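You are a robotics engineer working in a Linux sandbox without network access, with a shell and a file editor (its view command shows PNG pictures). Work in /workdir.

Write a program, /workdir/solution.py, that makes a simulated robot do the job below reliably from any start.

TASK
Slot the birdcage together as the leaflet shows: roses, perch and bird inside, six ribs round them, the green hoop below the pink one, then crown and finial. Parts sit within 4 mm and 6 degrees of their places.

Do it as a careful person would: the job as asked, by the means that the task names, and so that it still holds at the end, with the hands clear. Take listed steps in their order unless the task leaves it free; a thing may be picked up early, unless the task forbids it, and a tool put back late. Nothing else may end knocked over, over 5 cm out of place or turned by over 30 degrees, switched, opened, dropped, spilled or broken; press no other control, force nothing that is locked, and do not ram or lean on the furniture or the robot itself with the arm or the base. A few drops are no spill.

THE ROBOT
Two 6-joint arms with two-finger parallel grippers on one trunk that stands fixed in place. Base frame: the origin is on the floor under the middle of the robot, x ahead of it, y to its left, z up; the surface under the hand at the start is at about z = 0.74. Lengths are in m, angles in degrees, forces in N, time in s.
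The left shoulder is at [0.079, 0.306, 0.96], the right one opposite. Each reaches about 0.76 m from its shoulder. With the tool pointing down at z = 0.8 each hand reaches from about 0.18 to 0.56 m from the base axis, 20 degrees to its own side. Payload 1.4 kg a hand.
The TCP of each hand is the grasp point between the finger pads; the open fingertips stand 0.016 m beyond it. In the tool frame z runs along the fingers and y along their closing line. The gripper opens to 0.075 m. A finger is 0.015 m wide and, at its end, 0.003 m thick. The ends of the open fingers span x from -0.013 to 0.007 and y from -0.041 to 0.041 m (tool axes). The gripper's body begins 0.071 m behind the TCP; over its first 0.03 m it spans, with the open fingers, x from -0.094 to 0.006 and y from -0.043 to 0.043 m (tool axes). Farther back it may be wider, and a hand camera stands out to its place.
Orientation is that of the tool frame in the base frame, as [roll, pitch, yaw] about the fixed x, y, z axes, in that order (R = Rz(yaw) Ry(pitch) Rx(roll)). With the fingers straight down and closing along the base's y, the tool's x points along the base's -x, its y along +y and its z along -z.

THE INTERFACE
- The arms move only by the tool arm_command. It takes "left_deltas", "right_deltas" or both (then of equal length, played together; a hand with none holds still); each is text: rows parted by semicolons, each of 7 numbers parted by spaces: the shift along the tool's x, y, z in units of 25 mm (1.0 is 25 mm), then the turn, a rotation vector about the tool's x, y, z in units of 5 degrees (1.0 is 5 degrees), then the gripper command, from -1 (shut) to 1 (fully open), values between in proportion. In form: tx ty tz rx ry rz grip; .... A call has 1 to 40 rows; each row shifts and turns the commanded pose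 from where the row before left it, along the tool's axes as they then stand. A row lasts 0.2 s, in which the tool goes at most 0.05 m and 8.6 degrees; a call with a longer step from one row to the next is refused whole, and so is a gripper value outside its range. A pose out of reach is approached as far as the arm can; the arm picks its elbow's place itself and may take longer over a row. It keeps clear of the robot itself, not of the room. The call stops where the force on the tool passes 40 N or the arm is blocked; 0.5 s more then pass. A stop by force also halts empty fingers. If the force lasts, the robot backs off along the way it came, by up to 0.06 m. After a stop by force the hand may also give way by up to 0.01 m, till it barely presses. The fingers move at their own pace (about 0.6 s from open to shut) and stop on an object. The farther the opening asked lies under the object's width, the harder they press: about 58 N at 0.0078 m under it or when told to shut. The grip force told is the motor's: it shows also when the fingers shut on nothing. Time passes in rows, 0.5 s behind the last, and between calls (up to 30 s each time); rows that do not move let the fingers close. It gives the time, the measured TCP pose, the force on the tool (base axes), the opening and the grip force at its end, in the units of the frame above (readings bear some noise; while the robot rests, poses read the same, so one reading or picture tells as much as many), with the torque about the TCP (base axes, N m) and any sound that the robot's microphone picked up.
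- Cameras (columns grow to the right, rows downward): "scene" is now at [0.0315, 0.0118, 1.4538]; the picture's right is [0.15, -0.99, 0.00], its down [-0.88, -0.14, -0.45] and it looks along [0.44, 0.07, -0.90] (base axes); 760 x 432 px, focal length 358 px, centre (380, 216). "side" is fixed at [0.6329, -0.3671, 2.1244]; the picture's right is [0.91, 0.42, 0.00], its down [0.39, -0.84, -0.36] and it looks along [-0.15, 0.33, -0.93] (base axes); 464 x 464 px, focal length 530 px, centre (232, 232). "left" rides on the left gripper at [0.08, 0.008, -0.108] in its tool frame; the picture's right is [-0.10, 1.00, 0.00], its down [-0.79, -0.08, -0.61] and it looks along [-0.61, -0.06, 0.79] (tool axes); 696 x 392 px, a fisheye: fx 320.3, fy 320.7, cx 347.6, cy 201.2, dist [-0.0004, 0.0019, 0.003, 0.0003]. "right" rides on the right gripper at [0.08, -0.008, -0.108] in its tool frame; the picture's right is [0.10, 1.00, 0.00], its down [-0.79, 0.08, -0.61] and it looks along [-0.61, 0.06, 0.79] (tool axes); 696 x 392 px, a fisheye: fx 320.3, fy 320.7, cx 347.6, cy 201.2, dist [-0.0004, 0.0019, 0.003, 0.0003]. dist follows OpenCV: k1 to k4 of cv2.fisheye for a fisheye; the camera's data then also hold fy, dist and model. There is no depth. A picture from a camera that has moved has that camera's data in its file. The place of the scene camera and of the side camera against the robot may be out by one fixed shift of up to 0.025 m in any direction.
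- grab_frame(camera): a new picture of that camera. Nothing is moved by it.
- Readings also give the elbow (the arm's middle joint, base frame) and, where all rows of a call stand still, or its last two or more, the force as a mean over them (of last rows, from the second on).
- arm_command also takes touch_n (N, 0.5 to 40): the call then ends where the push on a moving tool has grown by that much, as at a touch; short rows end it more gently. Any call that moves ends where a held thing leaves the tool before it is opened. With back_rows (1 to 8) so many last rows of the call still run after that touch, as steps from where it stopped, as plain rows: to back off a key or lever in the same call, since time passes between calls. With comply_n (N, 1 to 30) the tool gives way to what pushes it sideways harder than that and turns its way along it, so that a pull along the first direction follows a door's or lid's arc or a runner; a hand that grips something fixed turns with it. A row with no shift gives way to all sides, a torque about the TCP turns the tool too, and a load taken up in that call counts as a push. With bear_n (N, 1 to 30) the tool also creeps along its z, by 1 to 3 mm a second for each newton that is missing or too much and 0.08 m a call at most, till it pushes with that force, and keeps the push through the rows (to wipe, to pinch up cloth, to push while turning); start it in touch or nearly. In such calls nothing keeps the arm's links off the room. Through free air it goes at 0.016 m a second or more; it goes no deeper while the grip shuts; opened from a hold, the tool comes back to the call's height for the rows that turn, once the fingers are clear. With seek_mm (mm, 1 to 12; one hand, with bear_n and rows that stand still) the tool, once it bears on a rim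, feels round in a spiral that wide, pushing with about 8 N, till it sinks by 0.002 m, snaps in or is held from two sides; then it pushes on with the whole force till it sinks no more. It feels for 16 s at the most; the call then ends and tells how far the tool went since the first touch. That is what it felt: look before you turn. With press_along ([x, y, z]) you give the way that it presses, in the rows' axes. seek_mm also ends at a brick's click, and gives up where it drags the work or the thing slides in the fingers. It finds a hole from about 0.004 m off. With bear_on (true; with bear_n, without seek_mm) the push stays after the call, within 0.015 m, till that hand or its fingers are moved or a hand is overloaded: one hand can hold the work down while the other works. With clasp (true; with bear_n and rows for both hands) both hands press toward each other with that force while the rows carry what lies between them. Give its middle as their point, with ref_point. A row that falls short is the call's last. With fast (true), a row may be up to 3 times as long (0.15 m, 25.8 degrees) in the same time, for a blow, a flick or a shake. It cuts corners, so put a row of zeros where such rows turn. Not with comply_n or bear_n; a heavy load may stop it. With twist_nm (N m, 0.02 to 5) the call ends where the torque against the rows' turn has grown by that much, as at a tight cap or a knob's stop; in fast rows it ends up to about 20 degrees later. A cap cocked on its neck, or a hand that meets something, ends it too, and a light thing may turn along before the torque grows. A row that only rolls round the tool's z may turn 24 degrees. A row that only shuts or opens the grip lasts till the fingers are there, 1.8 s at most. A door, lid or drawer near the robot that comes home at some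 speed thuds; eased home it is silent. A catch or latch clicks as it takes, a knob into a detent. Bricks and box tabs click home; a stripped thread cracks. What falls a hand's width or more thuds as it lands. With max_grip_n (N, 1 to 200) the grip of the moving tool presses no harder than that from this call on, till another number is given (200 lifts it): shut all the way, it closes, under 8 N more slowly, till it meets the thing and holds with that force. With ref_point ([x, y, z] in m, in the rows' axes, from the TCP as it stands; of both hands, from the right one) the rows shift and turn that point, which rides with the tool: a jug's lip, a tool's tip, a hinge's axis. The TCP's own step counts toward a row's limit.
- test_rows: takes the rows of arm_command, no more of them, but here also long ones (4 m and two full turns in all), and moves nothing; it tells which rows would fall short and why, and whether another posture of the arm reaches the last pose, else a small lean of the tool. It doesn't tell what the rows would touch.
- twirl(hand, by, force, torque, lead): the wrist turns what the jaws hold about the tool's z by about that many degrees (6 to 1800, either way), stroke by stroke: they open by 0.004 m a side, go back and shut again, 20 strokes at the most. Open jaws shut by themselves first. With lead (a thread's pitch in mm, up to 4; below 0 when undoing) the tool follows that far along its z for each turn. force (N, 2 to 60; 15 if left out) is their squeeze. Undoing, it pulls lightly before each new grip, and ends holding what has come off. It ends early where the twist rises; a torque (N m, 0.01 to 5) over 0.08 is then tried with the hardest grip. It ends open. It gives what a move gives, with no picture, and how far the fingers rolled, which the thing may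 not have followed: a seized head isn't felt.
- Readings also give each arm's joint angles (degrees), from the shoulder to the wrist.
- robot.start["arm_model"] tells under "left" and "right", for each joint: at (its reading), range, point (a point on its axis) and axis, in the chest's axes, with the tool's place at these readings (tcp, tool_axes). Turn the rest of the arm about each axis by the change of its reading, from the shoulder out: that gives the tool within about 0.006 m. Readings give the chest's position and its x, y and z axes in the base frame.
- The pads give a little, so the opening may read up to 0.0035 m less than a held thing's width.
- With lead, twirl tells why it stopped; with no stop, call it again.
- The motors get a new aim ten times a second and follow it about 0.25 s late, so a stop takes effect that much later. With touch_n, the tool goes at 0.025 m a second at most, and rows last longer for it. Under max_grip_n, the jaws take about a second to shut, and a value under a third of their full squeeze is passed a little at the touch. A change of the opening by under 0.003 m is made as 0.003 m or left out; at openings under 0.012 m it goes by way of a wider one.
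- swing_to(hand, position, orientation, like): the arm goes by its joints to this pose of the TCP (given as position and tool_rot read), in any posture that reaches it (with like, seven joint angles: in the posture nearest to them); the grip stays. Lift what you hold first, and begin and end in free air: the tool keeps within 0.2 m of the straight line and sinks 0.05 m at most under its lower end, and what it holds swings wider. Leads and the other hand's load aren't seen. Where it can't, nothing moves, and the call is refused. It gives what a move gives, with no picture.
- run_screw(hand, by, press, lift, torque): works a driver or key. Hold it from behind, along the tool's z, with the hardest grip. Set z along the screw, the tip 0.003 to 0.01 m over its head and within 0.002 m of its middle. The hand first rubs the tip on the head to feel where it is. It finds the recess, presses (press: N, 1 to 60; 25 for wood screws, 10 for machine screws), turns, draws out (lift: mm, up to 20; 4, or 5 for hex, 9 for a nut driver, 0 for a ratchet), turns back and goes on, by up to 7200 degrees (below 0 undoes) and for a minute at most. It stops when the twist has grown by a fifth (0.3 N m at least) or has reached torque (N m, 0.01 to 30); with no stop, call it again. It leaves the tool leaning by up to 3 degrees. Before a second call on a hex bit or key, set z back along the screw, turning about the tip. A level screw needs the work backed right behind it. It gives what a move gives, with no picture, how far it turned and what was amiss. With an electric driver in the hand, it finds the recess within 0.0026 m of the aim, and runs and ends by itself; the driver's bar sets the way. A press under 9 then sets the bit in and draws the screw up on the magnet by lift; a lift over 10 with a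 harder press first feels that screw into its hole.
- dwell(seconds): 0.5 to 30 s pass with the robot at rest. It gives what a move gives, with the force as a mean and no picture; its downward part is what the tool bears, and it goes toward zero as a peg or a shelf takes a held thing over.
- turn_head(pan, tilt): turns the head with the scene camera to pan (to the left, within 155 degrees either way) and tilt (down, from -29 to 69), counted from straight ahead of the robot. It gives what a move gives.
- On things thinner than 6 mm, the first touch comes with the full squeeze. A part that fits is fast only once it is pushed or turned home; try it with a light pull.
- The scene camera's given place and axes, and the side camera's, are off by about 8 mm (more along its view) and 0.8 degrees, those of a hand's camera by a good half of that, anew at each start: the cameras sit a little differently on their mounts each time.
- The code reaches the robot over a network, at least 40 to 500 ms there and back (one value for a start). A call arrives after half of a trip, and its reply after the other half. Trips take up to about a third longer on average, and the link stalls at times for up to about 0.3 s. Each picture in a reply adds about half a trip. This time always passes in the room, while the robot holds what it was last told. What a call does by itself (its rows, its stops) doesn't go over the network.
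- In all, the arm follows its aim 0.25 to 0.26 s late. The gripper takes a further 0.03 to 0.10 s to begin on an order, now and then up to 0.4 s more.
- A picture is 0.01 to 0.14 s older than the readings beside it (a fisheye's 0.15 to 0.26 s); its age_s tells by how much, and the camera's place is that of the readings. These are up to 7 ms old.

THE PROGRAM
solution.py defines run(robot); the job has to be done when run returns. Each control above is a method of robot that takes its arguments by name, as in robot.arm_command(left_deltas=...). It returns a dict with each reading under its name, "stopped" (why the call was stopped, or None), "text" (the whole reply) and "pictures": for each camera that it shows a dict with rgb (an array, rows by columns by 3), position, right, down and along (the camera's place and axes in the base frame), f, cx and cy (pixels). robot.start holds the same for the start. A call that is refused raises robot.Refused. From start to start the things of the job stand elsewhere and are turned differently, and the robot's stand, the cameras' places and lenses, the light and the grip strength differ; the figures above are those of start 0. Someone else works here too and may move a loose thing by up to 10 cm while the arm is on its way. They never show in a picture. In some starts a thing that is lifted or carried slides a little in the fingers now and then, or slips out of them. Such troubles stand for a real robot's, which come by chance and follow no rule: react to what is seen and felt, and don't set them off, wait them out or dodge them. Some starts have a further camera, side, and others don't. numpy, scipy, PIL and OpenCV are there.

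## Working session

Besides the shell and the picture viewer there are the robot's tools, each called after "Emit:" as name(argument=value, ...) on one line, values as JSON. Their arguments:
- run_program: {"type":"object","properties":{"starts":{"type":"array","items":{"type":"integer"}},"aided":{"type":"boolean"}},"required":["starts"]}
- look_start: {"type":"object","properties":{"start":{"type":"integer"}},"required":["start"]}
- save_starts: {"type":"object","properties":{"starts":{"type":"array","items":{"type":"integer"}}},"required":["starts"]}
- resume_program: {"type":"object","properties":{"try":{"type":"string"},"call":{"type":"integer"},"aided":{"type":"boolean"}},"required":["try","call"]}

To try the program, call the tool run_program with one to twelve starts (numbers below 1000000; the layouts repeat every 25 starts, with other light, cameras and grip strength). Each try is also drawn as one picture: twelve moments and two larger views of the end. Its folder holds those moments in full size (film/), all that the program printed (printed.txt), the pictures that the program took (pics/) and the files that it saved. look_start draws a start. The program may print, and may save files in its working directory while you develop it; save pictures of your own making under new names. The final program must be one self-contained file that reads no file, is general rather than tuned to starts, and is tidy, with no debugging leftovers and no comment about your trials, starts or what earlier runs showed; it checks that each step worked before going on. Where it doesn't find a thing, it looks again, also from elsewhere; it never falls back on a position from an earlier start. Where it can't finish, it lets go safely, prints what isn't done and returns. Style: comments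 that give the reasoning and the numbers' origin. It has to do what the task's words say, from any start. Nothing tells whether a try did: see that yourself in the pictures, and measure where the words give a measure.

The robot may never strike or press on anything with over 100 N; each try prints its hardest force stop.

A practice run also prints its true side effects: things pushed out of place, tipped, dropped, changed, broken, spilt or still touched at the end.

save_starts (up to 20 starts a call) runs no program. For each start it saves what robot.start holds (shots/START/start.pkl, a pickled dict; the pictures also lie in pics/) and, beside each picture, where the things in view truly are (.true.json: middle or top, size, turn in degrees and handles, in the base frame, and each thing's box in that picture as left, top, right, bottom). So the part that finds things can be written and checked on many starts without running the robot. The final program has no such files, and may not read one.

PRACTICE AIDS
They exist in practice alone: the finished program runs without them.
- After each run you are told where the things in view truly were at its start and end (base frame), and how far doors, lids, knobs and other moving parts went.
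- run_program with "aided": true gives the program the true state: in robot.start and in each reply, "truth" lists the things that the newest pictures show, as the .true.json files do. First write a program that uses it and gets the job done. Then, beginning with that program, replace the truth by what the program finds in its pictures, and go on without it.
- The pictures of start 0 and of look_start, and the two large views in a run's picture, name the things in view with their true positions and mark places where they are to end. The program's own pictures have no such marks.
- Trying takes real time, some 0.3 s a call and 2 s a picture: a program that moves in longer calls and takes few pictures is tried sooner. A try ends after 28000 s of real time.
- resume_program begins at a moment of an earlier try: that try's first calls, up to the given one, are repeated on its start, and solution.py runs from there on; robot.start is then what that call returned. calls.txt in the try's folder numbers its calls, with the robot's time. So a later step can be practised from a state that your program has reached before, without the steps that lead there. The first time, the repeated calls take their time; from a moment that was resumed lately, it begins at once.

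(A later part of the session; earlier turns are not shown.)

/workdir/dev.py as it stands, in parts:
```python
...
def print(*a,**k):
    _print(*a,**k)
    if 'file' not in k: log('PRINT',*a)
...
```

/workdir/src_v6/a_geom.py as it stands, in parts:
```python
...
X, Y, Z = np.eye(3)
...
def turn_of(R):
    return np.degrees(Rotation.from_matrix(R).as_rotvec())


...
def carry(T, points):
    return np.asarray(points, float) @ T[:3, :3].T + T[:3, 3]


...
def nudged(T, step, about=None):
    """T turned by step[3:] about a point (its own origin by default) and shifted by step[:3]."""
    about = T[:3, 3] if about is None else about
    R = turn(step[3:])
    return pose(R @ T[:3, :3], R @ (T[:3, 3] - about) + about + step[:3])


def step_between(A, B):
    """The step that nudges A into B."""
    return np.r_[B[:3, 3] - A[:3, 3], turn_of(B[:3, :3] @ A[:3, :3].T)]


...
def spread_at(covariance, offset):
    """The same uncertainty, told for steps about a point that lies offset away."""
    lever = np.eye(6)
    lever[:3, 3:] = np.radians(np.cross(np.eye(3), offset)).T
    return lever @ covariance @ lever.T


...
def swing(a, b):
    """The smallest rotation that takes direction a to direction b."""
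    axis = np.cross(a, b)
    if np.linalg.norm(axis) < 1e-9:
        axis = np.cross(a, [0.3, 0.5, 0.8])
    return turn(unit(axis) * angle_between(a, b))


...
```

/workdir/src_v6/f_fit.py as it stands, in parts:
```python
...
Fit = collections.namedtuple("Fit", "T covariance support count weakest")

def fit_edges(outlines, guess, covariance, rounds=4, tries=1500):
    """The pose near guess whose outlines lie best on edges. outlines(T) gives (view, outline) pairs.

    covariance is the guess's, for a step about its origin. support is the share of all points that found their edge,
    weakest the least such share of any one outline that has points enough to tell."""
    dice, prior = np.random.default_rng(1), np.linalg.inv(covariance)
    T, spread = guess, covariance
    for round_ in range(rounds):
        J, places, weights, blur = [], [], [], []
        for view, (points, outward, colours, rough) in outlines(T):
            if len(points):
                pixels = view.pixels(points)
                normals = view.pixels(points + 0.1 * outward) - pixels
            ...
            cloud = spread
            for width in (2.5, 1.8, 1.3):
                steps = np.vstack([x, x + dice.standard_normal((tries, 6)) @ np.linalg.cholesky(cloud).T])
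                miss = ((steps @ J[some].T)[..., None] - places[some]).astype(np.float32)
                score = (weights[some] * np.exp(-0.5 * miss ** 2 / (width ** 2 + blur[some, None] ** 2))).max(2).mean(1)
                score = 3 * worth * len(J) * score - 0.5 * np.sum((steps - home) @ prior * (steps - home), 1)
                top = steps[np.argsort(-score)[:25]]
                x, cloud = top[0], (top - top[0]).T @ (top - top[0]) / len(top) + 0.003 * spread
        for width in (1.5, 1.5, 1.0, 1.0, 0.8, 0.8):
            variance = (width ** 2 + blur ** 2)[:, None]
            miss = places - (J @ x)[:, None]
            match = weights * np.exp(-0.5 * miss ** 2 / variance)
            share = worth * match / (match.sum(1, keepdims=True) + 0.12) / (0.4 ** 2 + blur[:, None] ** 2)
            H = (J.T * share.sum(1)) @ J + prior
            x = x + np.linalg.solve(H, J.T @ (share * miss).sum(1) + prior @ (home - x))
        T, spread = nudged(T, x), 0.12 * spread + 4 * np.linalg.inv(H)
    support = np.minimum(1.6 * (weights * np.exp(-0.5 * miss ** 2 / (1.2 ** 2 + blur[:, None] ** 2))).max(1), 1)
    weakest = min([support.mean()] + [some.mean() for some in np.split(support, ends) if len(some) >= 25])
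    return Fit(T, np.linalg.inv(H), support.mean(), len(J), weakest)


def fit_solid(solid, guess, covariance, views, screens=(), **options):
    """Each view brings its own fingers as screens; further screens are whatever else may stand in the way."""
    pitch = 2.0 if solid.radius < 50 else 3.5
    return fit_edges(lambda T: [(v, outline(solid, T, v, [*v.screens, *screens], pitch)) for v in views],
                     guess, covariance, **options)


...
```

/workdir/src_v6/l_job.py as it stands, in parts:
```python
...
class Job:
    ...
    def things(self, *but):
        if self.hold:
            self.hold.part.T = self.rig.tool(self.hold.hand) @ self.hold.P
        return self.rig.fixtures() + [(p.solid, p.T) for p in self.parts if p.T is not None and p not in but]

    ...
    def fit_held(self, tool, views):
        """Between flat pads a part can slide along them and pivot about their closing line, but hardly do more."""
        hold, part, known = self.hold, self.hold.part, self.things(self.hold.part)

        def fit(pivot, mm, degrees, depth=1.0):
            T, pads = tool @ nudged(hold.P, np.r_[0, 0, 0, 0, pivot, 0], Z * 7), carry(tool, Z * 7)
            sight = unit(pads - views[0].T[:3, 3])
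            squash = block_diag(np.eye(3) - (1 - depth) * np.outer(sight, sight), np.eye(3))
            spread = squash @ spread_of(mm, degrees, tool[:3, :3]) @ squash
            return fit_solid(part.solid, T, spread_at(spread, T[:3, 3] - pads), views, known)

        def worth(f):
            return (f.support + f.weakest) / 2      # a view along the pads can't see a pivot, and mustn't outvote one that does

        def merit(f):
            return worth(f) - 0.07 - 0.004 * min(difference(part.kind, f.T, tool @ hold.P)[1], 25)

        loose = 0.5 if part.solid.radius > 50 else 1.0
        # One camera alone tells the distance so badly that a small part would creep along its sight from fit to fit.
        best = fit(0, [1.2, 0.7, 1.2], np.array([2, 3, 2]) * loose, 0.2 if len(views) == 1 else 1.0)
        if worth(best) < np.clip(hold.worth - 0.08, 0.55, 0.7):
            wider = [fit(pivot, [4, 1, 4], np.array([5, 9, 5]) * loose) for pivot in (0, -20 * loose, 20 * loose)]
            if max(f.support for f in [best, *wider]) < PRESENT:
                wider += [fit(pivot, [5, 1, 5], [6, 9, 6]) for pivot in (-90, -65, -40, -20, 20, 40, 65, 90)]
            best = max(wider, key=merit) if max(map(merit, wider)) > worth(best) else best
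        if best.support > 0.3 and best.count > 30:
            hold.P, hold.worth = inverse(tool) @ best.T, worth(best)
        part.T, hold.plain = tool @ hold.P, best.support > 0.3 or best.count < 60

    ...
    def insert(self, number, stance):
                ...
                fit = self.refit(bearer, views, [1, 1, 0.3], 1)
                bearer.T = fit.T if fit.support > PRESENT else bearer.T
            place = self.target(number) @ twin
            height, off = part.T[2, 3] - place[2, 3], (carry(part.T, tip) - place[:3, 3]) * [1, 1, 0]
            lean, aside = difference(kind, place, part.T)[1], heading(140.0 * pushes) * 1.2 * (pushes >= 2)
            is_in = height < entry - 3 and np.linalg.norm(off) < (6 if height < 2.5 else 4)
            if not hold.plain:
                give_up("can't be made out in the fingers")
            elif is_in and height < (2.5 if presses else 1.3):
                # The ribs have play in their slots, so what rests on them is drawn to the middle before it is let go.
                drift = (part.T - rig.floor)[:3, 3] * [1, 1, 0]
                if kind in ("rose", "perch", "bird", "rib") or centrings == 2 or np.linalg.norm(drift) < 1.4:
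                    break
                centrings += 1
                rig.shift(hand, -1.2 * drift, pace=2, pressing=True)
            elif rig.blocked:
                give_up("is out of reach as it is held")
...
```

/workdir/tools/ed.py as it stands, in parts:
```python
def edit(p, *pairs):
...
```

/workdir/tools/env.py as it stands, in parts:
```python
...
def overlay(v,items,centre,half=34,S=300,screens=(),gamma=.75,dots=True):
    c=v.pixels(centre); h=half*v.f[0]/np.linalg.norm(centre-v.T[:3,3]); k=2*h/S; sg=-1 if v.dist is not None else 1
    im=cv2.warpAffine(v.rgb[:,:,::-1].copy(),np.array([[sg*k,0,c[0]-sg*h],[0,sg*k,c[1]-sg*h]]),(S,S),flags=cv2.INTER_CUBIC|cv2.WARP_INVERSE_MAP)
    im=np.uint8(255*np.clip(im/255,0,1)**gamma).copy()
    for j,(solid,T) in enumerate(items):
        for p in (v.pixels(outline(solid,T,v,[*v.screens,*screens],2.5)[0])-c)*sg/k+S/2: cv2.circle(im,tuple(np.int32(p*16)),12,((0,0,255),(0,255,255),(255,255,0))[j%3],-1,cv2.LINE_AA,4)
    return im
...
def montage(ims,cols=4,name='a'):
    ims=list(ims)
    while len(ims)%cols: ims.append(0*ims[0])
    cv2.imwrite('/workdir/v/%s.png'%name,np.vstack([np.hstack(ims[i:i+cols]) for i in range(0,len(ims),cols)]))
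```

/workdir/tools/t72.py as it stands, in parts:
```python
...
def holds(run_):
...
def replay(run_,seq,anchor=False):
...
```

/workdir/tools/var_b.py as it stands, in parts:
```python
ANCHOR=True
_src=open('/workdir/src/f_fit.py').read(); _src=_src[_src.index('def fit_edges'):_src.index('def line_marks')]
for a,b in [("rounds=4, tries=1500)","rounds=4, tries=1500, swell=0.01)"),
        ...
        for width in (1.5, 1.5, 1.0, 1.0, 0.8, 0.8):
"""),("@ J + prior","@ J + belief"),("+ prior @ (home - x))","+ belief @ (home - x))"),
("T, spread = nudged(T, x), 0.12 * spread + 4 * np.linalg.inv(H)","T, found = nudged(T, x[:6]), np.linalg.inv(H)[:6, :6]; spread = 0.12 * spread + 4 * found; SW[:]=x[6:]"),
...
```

```bash
cd /workdir && python - <<'E'
exec(open('tools/ed.py').read())
edit('src/f_fit.py',("rounds=4, tries=1500):","rounds=4, tries=1500, swell=0.01):"),
("""covariance is the guess's, for a step about its origin. support is the share of all points that found their edge,
    weakest the least such share of any one outline that has points enough to tell.""",
"""covariance is the guess's, for a step about its origin; swell is by how many pixels each outline as a whole may be
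    fatter or thinner than the shape's. support is the share of all points that found their edge, weakest the least
    such share of any one outline that has points enough to tell."""),
("""        for width in (1.5, 1.5, 1.0, 1.0, 0.8, 0.8):
""","""        J = np.c_[J, block_diag(*np.split(np.ones((len(J), 1)), ends))]         # the swells are further unknowns
        x, home = (np.pad(step, (0, len(ends) + 1)) for step in (x, home))
        belief = block_diag(prior, np.eye(len(ends) + 1) / swell ** 2)
        for width in (1.5, 1.5, 1.0, 1.0, 0.8, 0.8):
"""),("@ J + prior","@ J + belief"),("+ prior @ (home - x))","+ belief @ (home - x))"),
("        T, spread = nudged(T, x), 0.12 * spread + 4 * np.linalg.inv(H)","        T, doubt = nudged(T, x[:6]), np.linalg.inv(H)[:6, :6]\n        spread = 0.12 * spread + 4 * doubt"),
("Fit(T, np.linalg.inv(H),","Fit(T, doubt,"))
edit('src/l_job.py',
("""        hold, part, known = self.hold, self.hold.part, self.things(self.hold.part)

""","""        hold, part, known = self.hold, self.hold.part, self.things(self.hold.part)
        if part.kind == "rib":
            # Its sides lie flat on the pads; fit after fit from one place would heap up a slant that isn't there.
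            closing = max([*hold.P[:3, :2].T, *-hold.P[:3, :2].T], key=Y.dot)
            hold.P = nudged(hold.P, np.r_[0, 0, 0, turn_of(swing(closing, Y)) / 2], Z * 7)

"""),
("""            return fit_solid(part.solid, T, spread_at(spread, T[:3, 3] - pads), views, known)
""","""            # Without a swell, a shape that is 0.2 mm too thin would be taken to be 3 mm nearer.
            return fit_solid(part.solid, T, spread_at(spread, T[:3, 3] - pads), views, known, swell=0.6)
"""),
("height < (2.5 if presses else 1.3):","height < 1.3 + 1.2 * min(presses, 2):"))
E
grep -n "block_diag" src/*.py | head; python - <<'E'
import numpy as np
from scipy.linalg import block_diag
print(block_diag(*np.split(np.ones((3,1)),np.array([],int))), block_diag(*np.split(np.ones((3,1)),np.array([1]))))
E
export OMP_NUM_THREADS=1 OPENBLAS_NUM_THREADS=1; python tools/t72.py 0 finial,rib 19s70 19s68 19s34; cat src/j_find.py
```

```text
src/a_geom.py:9:from scipy.linalg import block_diag
src/d_arm.py:113:        gain = np.linalg.inv(self._kernel(known, known) + block_diag(*known[5]))
src/f_fit.py:147:        J = np.c_[J, block_diag(*np.split(np.ones((len(J), 1)), ends))]         # the swells are further unknowns
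src/f_fit.py:149:        belief = block_diag(prior, np.eye(len(ends) + 1) / swell ** 2)
src/l_job.py:284:            squash = block_diag(np.eye(3) - (1 - depth) * np.outer(sight, sight), np.eye(3))
[[1.]
 [1.]
 [1.]] [[1. 0.]
 [0. 1.]
 [0. 1.]]
19s70 finial False r4 -168.5 18.9 10.6 P 1.3 1.3 1.2 5.2 5.0 5.9 7.1 6.3 6.4 5.5 7.5 P 4.8 4.5 P 2.3 6.5 5.3 6.7 | last
19s70 finial False r4 18.3 12.5 11.8 9.2 P 1.3 1.1 11.4 10.3 11.4 P 11.1 P 10.8 11.1 P 1.6 1.3 2.0 | last
19s68 edge -61.6 -0.1 1.4 P 2.1 2.3 P 1.7 2.8 P 3.4 3.4 P 3.9 4.5 P 4.6 3.6 P 3.9 4.2 4.9 2.1 1.1 P 0.7
19s68 finial True r-7 -164.7 20.5 9.6 P 0.5 0.7 1.0 | last [-2.6 -0.2  1.  -0.2 -0.1  0. ] [-2.6 -0.1  1.1  0.4 -0.8  0. ]
19s34 finial True r4 -169.8 20.8 9.9 P 1.3 1.5 1.1 1.3 | last [-1.6  1.6  1.3  6.  -0.   0. ] [-1.6  1.6  1.6  6.2  0.2  0. ]
0 rib 17 fit xy 0.68 h 0.35+-0.60 | prepush xy 1.20 h 0.32+-0.71 rot rms [0.23 0.61 0.87 0.18 0.28 0.91]
0 rib edge 1 fit xy 0.54 h 0.54+-0.00 | prepush xy 1.03 h 0.11+-0.00 rot rms [0.19 0.23 0.65 0.15 0.09 0.82]
0 finial 2 fit xy 2.48 h 1.16+-0.17 | prepush xy 2.45 h 1.31+-0.24 rot rms [4.27 0.06 0.   4.37 0.56 0.  ]
# ----------------------------------------------------------------------------------------------
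# Finding loose parts: patches of a part's colour, then every way that it can lie, then its outline
# ----------------------------------------------------------------------------------------------

MAIN_COLOUR = {"rose": "rose", "perch": "gold", "bird": "blue", "rib": "white", "green hoop": "green",
               "pink hoop": "pink", "crown": "gold", "finial": "white"}

# The turns in which each shape comes to rest on a level top. The bird's round body lets it roll a long way over.
RESTS = {"rose": [Y * 0, Y * 61, Y * 145], "perch": [Y * 91, Y * 180], "finial": [Y * 0, Y * 90], "crown": [Y * 0],
         "bird": [X * side * roll for side in (-1, 1) for roll in (76, 90, 105, 120, 135)] + [Y * -46, Y * -160],
         "rib": [X * -90, X * 90], "green hoop": [Y * 0], "pink hoop": [Y * 0]}
PEG_DEPTH = {"rose": 8, "perch": 10, "bird": 8, "finial": 8}

Sighting = collections.namedtuple("Sighting", "score T covariance")
CONVINCING = 0.62       # a part in plain view scores 0.7 to 0.9, a patch that only has its colour under 0.6


def evidence(view, pixels, colours, known, depth=0.0):
    """For each colour, from 0 to 1: how far these pixels show it rather than what is known to be there.

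    Where something known stands nearer than depth, or an arm is in the way, nothing can be told: 0.4."""
    eye, rays, rgb = view.T[:3, 3], view.rays(pixels), sample(view.balanced, pixels)
    ground = view.on_level(pixels, 0)
    expected = np.where(in_box(ground, MAT), COLOUR_NAMES.index("mat"), COLOUR_NAMES.index("wood"))
    nearest = np.full(len(rays), np.inf)
    for solid, T in [*known, *view.screens]:
        distance, colour = solid.cast(T, eye, rays)
        expected, nearest = np.where(distance < nearest, colour, expected), np.minimum(distance, nearest)
    blind = (nearest < depth) | ~view.shows(pixels) | behind_balls(eye, rays, np.inf, view.arms)
    usual = likeness(rgb, expected)
    return [np.where(blind, 0.4, (likeness(rgb, c) + 0.04) / (likeness(rgb, c) + usual + 0.16)) for c in colours]


def patches(view, kind, known):
    """The middles of the patches on the table that have a part's colour and about its size, largest first."""
    solid, colour = SOLIDS[kind], COLOUR_NAMES.index(MAIN_COLOUR[kind])
    v, u = np.nonzero(likeness(cv2.GaussianBlur(view.balanced, (0, 0), 0.8), colour) > 0.4)
    ground = view.on_level(np.c_[u, v], 10)
    keep = in_box(ground, (TABLE_FRONT - 30, LEAFLET_FRONT, -650, 650))
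    keep[keep] = evidence(view, np.c_[u, v][keep], [colour], known)[0] > 0.6
    mask = np.zeros((view.height, view.width), np.uint8)
    mask[v[keep], u[keep]] = 1
    mask = cv2.morphologyEx(cv2.morphologyEx(mask, cv2.MORPH_OPEN, np.ones((2, 2))), cv2.MORPH_CLOSE, np.ones((5, 5)))
    _, _, stats, middles = cv2.connectedComponentsWithStats(mask)
    mm = np.linalg.norm(view.on_level(middles[1:], 10) - view.T[:3, 3], axis=1) / view.f[0]
    share = stats[1:, 4] * mm ** 2 / (len(solid.skin()) * 2.5 ** 2 / 5)       # a shape shows about a fifth of its skin
    fits = (share > 0.15) & (share < 6) & (mm < 2.6) & (stats[1:, 4] > 12)
    return middles[1:][fits][np.argsort(-share[fits])]


def rest_poses(kind, view, pixel):
    """Every way in which a part can lie with its middle seen at this pixel, and whether the ground there is level."""
    solid, eye, ray = SOLIDS[kind], view.T[:3, 3], view.rays(pixel)
    large, level = solid.radius > 50, 0.0
    for _ in range(2):
        spot = view.on_level(pixel, level + (3 if large else 12))
        around = support_under(spot + solid.radius * np.outer([0.3, 0.6, 0.9], heading(np.arange(0, 360, 10))).reshape(-1, 3))
        level = np.percentile(around, 96 if large else 50)
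    poses = []
    for rest in RESTS[kind]:
        standing = kind in ROUND and rest[1] % 180 == 0
        height = -((solid.all_corners - solid.middle) @ turn(rest)[2]).min()
        middle = eye + ray * (level + height - eye[2]) / ray[2]
        for yaw in range(0, 1 if standing else 180 if "hoop" in kind else 360, 6 if large else 15):
            R = turn(Z * yaw) @ turn(rest)
            poses.append(pose(R, middle - R @ solid.middle))
    return np.array(poses), np.ptp(around) == 0


def in_holes(kind, view, pixel):
    """The poses of a part that stands with its peg in one of the strip's holes and is seen at this pixel."""
    holes = [hole for hole in STRIP_HOLES if kind in PEG_DEPTH
             and np.linalg.norm(view.on_level(pixel, STRIP_TOP + SOLIDS[kind].middle[2]) - hole - SOLIDS[kind].middle) < 14]
    return [pose(turn(Z * yaw), hole) for hole in holes for yaw in range(0, 1 if kind in ROUND else 360, 15)]


class Cutout:
    """The evidence round one pixel on a coarse raster, against which a part's filled outline is scored."""

    def __init__(self, view, kind, pixel, known):
        self.view, self.solid, self.pixel = view, SOLIDS[kind], pixel
        distance = np.linalg.norm(view.on_level(pixel, 10) - view.T[:3, 3])
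        cell = 2.0 if self.solid.radius > 50 else 1.2                          # mm
        self.step, self.half = cell * view.f[0] / distance, int(1.3 * self.solid.radius / cell) + 5
        self.slack, self.weight = int(0.6 * self.solid.radius / cell), 1 / distance
        grid = np.mgrid[-self.half - self.slack:self.half + self.slack + 1, -self.half - self.slack:self.half + self.slack + 1]
        self.main = COLOUR_NAMES.index(MAIN_COLOUR[kind])
        self.colours = sorted(set(self.solid.colours))
        maps = evidence(view, pixel + self.step * grid[::-1].reshape(2, -1).T, self.colours, known, distance - 25)
        self.maps = {c: m.reshape(grid[0].shape).astype(np.float32) for c, m in zip(self.colours, maps)}

    def score(self, T, slide=True):
        """How well the part at T covers the evidence, 0 to 1, and T slid along the ground to where it does so best."""
        solid, size = self.solid, 2 * self.half + 1
        spots = (self.view.pixels(carry(T, solid.all_corners)) - self.pixel) / self.step + self.half
        pieces = np.split(np.int32(spots * 8), np.cumsum([len(c) for c in solid.corners])[:-1])
        label = np.zeros((size, size), np.uint8)
        for k in np.argsort(-np.linalg.norm(carry(T, solid.middles) - self.view.T[:3, 3], axis=1)):
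            cv2.fillConvexPoly(label, cv2.convexHull(pieces[k]), int(solid.colours[k]) + 1, shift=3)
        rim = (cv2.dilate(label, np.ones((7, 7), np.uint8)) > 0) & (label == 0)
        i = j = self.slack
        if slide:
            stencil = np.float32(label == self.main + 1) - 0.5 * np.float32(rim)
            j, i = cv2.minMaxLoc(cv2.matchTemplate(self.maps[self.main], stencil, cv2.TM_CCORR))[3]
        maps = {c: m[i:i + size, j:j + size] for c, m in self.maps.items()}
        # The small pieces of another colour tell which way a part points, so they count double.
        weights = {c: (label == c + 1) * (1 if c == self.main else 2) for c in self.colours}
        score = (sum(np.sum(weights[c] * maps[c]) for c in self.colours)
                 / (sum(map(np.sum, weights.values())) + np.sum(np.maximum(maps[self.main][rim] - 0.3, 0)) + 1))
        height = carry(T, solid.middle)[2]
        there = self.view.on_level(self.pixel + self.step * np.array([[j - self.slack, i - self.slack], [0, 0]]), height)
        return score, shifted(T, there[0] - there[1])


def about_middle(solid, T, mm, degrees):
    """A covariance given about a part's middle, told about its origin."""
    return spread_at(spread_of(mm, degrees), -T[:3, :3] @ solid.middle)


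def seen_by(views, point):
    return [view for view in views if unhidden(view, point[None], view.screens, 25)[0]]


def sight_at(views, kind, pixel, known, hunches=()):
    """The likeliest pose of a part at a pixel of the first view, judged in all. hunches: poses it is thought to have."""
    solid, view = SOLIDS[kind], views[0]
    cutout, (poses, level) = Cutout(view, kind, pixel, known), rest_poses(kind, view, pixel)
    trials = [(*cutout.score(T), 0.5 if level else 3.0) for T in poses]
    trials += [(*cutout.score(T, False), 0.3) for T in in_holes(kind, view, pixel)]
    trials = [t for t in sorted(trials, key=lambda t: -t[0])[:24] if t[0] > 0.3]
    if not trials and not hunches:
        return Sighting(0.0, None, None)
    middle = carry(hunches[0] if hunches else trials[0][1], solid.middle)
    others = [Cutout(v, kind, v.pixels(middle), known) for v in seen_by(views[1:], middle)[:2]]

    def joint(score, T):
        return np.average([score] + [c.score(T, False)[0] for c in others], weights=[c.weight for c in (cutout, *others)])

    chosen = []
    for _, T, give in sorted(trials, key=lambda t: -joint(*t[:2])):
        if len(chosen) < 4 and all(difference(kind, T, U)[1] > 25 or g != give for U, g in chosen):
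            chosen.append((T, give))
    found = []
    for T, give in [*chosen, *((T, 1.0) for T in hunches)]:
        tip = 8 if kind == "bird" or give > 1 else 2.5
        fit = fit_solid(solid, T, about_middle(solid, T, [3, 3, give], [tip, tip, 8]),
                        [c.view for c in (cutout, *others)], known, tries=500)
        corners = carry(fit.T, solid.all_corners)
        score = (fit.support + joint(cutout.score(fit.T, False)[0], fit.T)) / 2
        found.append(Sighting(score * ((corners[:, 2] - ground_under(corners)).min() > -8), fit.T, fit.covariance))
    return max(found, key=lambda s: s.score)


def sightings(views, kind, known, wanted):
    """Up to so many parts of a kind that the views show and that aren't among the known things."""
    spots = [(np.linalg.norm(view.on_level(pixel, 10) - view.T[:3, 3]), k, pixel)
             for k, view in enumerate(views) for pixel in patches(view, kind, known)[:6]]
    found = []
    for _, k, pixel in sorted(spots, key=lambda s: s[0]):
        middles = [carry(s.T, SOLIDS[kind].middle) for s in found]
        if any(np.linalg.norm(views[k].on_level(pixel, m[2]) - m) < SOLIDS[kind].radius for m in middles):
            continue
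        sighting = sight_at([views[k], *views[:k], *views[k + 1:]], kind, pixel, known)
        if sighting.score > CONVINCING and all(difference(kind, sighting.T, s.T)[0] > 15 for s in found):
            found.append(sighting)
        if sum(s.score > CONVINCING + 0.15 for s in found) >= wanted:
            break
    return sorted(found, key=lambda s: -s.score)[:wanted]


def difference(kind, A, B):
    """How many mm and degrees lie between two poses of a part, not counting turns that leave it the same."""
    middle = SOLIDS[kind].middle
    apart = np.linalg.norm(carry(A, middle) - carry(B, middle))
    if kind in ROUND:
        return apart, angle_between(A[:3, 2], B[:3, 2])
    return apart, min(np.linalg.norm(step_between(A, B @ twin)[3:]) for twin in twins(kind))
```

```bash
cd /workdir && export OMP_NUM_THREADS=1 OPENBLAS_NUM_THREADS=1; awk '/FILL 14/{f=1} f' runs/019_start34/log.txt | grep -E "shot|measure|pick|insert|sight" | cut -c7-130 | head -16; cat > tools/t74.py <<'E'
__name__='x'; exec(open('/workdir/tools/t72.py').read())
run_=sys.argv[1]; ims=[]
_fh=Job.fit_held; _fs=fit_solid; seen=[]
def fit_solid(*a,**k): f=_fs(*a,**k); seen.append(f); return f
def fit_held(s,t,vs):
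    P=s.hold.P; seen.clear(); _fh(s,t,vs); print([v.n for v in vs],step_between(P,s.hold.P).round(1),['%.2f/%.2f/%d'%(f.support,f.weakest,f.count) for f in seen])
    if len(ims)<8:
        for v in vs: im=overlay(v,[(s.hold.part.solid,s.hold.part.T)],carry(s.hold.part.T,Z*8),28,S=380); cv2.putText(im,str(v.n),(4,16),0,.55,(0,255,0),2); ims.append(im)
Job.fit_held=fit_held
kind,seq,ok=[h for h in holds(run_) if h[0]==sys.argv[2]][0]; replay(run_,seq[:4]); montage(ims,5)
E
python tools/t74.py 19s34 finial
```

```text
  pick finial at [-226.8 -220.7    2. ] tilt 0.0 yaw 0.0: r w16 @[-2, 0, 16] 30/180/r5 open 34 c1.2
     #498 shot 206 r  [ 2.7  0.5 -1.8 -0.1 -0.4  0.2] 
   =sight True [-227.7 -219.6    2. ] tilt 0.0 yaw 0.0
     #504 shot 207 r  [-0.2 -0.5 -0.1 -0.   0.  -0.1] 
   =measure sup 0.80 dP [-1.4 -0.1  2.8 -0.5  6.2 -1.6] [-228.7 -220.7   27.4] tilt 6.4 yaw 1.0
  insert r w16 @[-4, 1, 20] 24/-29/r4 open 34 c3.6
     #508 shot 208 r  [-0.5  0.6 -1.   0.1  0.1  0.1] 
     #509 shot 209 l  [-0.1  0.9  0.6  0.   0.   0. ] 
   =measure sup 0.81 dP [ 1.5  1.3 -2.2 -2.  -1.6 -1. ] tip [-2.5 -2.3] h 20.4 lean [-0.9  2.8]
     #512 shot 210 r  [ 0.2 -0.5 -0.4 -0.1 -0.  -0.1] 
     #513 shot 211 l  [-0.2 -0.  -0.1  0.   0.  -0. ] 
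   =measure sup 0.79 dP [ 0.6  0.  -0.7 -1.  -0.5 -0.2] tip [ 0.3 -0.7] h 9.9 lean [-0.7  1.1]
     #516 shot 212 r  [ 0.   0.4  0.7  0.  -0.1  0.1] 
     #517 shot 213 l  [ 0.2 -0.   0.1 -0.  -0.   0. ] 
   =measure sup 0.75 dP [ 0.   0.   0.1  0.   0.7 -0.2] tip [ 3.3 -0.9] h 1.3 lean [-1.3 -0.6]
     #519 shot 214 r  [ 0.3 -0.3  0.2 -0.  -0.  -0. ] 
[207] [-0.5 -0.2 -0.4  0.1 -0.3  0.1] ['0.82/0.82/36']
[208, 209] [-0.1  0.2  0.3 -0.1  0.4 -0.1] ['0.84/0.69/57']
[210, 211] [ 0.4 -0.2 -0.2  0.1  0.2  0.1] ['0.81/0.81/57']
```

View /workdir/v/a.png

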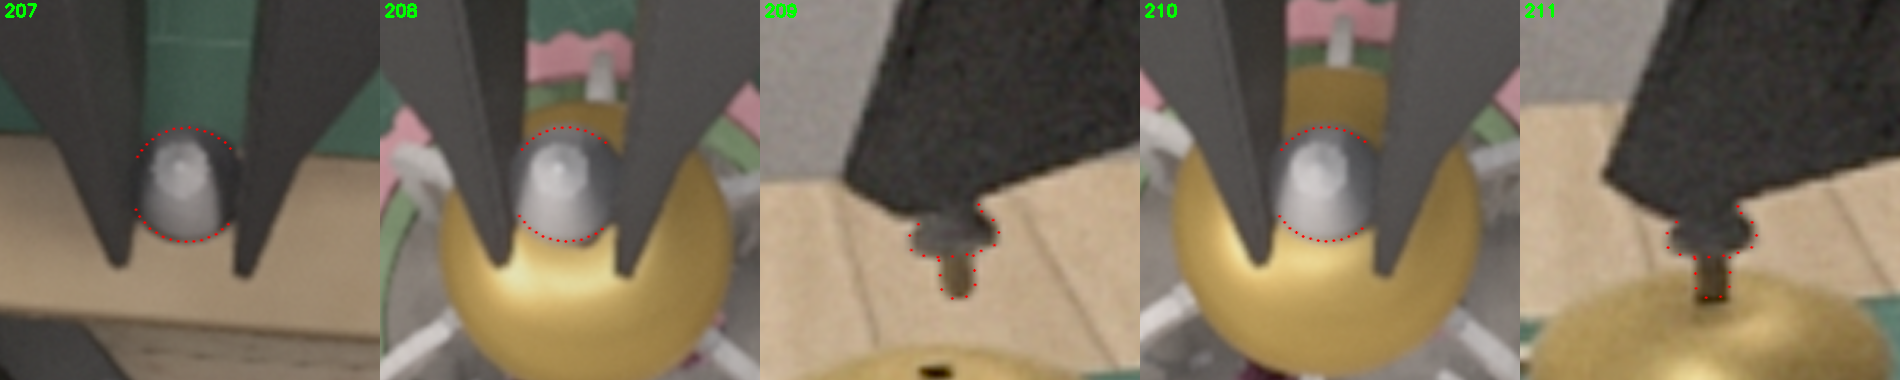

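```bash
cd /workdir && cp -r src src_v7 && ls && wc -l src/*.py
```

```text
__pycache__
build.py
dev.py
dry
exp.py
exp_full.py
layouts
pics
plan2.py
runs
shots
solution.py
src
src_v1
src_v2
src_v3
src_v4
src_v5
src_v6
src_v7
start0
tools
v
xl.py
xp.py
   100 src/a_geom.py
    73 src/b_view.py
    83 src/c_board.py
   132 src/d_arm.py
   173 src/e_shapes.py
   269 src/f_fit.py
   206 src/g_room.py
   195 src/h_rig.py
   195 src/i_grasps.py
   177 src/j_find.py
   213 src/k_plan.py
   766 src/l_job.py
  2582 total
```

```bash
cd /workdir && export OMP_NUM_THREADS=1 OPENBLAS_NUM_THREADS=1 && cat build.py && cat exp.py && time python tools/t46.py 20 2>&1 | tail -40
```

```text
"""build.py [dev]: solution.py = the src files in order; with dev, the recorder is appended."""
import glob,sys
text=''.join(open(f).read().rstrip('\n')+'\n\n\n' for f in sorted(glob.glob('/workdir/src/*.py'))).rstrip('\n')+'\n'
if 'dev' in sys.argv:
    dev=open('/workdir/dev.py').read(); dev=dev[dev.index('cv2.setNumThreads'):]
    text='import os\nos.environ["OMP_NUM_THREADS"]="1"; os.environ["OPENBLAS_NUM_THREADS"]="1"\n'+text+'\n\nimport pickle,time,sys,traceback\n'+dev+'\n'+open('/workdir/exp.py').read()+'''
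_inner=run
def run(robot):
    try: _inner(Recorder(robot))
    except Exception:
        log(traceback.format_exc()); raise
'''
open('/workdir/solution.py','w').write(text); compile(text,'solution.py','exec'); print(text.count('\n'),'lines')
PATIENCE=1500
_run=run
def run(robot):
    if robot.start['clock']>0:
        J=restore(open('/workdir/resume.txt').read().strip(),robot); J.assemble(); J.finish()
    else: _run(robot)
20 {'left': array([ 0., -0., -1., -1., -2.,  2.]), 'right': array([ 0., -1., -1., -2., -1.,  1.])}

20 rose t5/0s: PICK r r w27 @[-1,0,18] 10/180/r2 o45 c1.3 -> in 9/136/r1 o45 c2.7 
20 rose t30/3s: PICK r r w27 @[-1,0,18] 10/165/r2 o45 c1.4 -> in 9/-43/r2 o45 c2.5 
20 rose t60/5s: PICK r r w27 @[-1,0,18] 10/-165/r2 o45 c1.5 -> in 11/121/r2 o45 c2.4 
20 perch t84/7s: PICK p l w14 @[4,0,23] 29/-97/r5 o32 c5.2 -> down 31/-73/r5 PICK p l w16 @[-4,0,47] 21/83/r4 o34 c2.4 -> in 66/-46/r-9 o34 c1.1 
20 bird t138/13s: PICK b l w22 @[-4,0,18] 30/-70/r-5 o40 c1.8 -> in 24/-70/r-4 o40 c1.5 
20 rib t165/16s: PICK r l w4 @[0,0,95] 15/0/r-3 o22 c1.4 -> in 16/-91/r-3 o22 c5.3 [RRT 4 63 0s] PICK r r w4 @[-6,0,115] 30/90/r-5 o22 c1.4 -> in 30/28/r-5 o22 c1.0 
20 rib t227/21s: PICK r l w4 @[-3,0,121] 30/0/r-5 o22 c1.5 -> in 30/-90/r-5 o22 c6.0 [RRT 4 80 0s] PICK r r w4 @[-5,0,95] 15/90/r-3 o22 c1.9 -> in 16/-30/r-3 o22 c2.1 [RRT 4 108 0s] 
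20 rib t291/28s: PICK r r w4 @[1,0,70] 45/0/r-7 o22 c1.1 [RRT 3 33 0s] -> in 46/90/r-7 o22 c1.0 
20 rib t325/31s: PICK r r w4 @[1,0,70] 45/0/r-7 o22 c1.1 -> in 47/30/r-7 o22 c1.1 
20 rib t357/34s: PICK r l w4 @[1,0,70] 45/0/r-7 o22 c1.1 -> in 45/-30/r-7 o22 c1.2 
20 rib t384/37s: PICK r l w4 @[1,0,70] 45/0/r-7 o22 c1.0 -> in 44/-90/r-7 o22 c1.1 
20 green  t408/39s: PICK g r w14 @[-96,0,8] 35/0/r-6 o32 c2.9 -> in 35/1/r-6 o32 c2.3 
20 pink h t442/42s: PICK p r w14 @[-89,0,5] 30/0/r-5 o32 c2.1 -> in 28/1/r-5 o32 c1.2 
20 crown t476/44s: PICK c r w55 @[2,0,12] 20/180/r3 o73 c2.5 -> in 21/-29/r4 o73 c3.9 
20 finial t509/46s: PICK f r w16 @[-2,0,16] 30/180/r5 o34 c1.3 -> in 29/-30/r5 o34 c4.2 
20 DONE 15/15 clock 553 calls 236 rows 1824 pics 182 cpu 49
real	0m53.753s
user	0m48.020s
sys	0m5.711s
```

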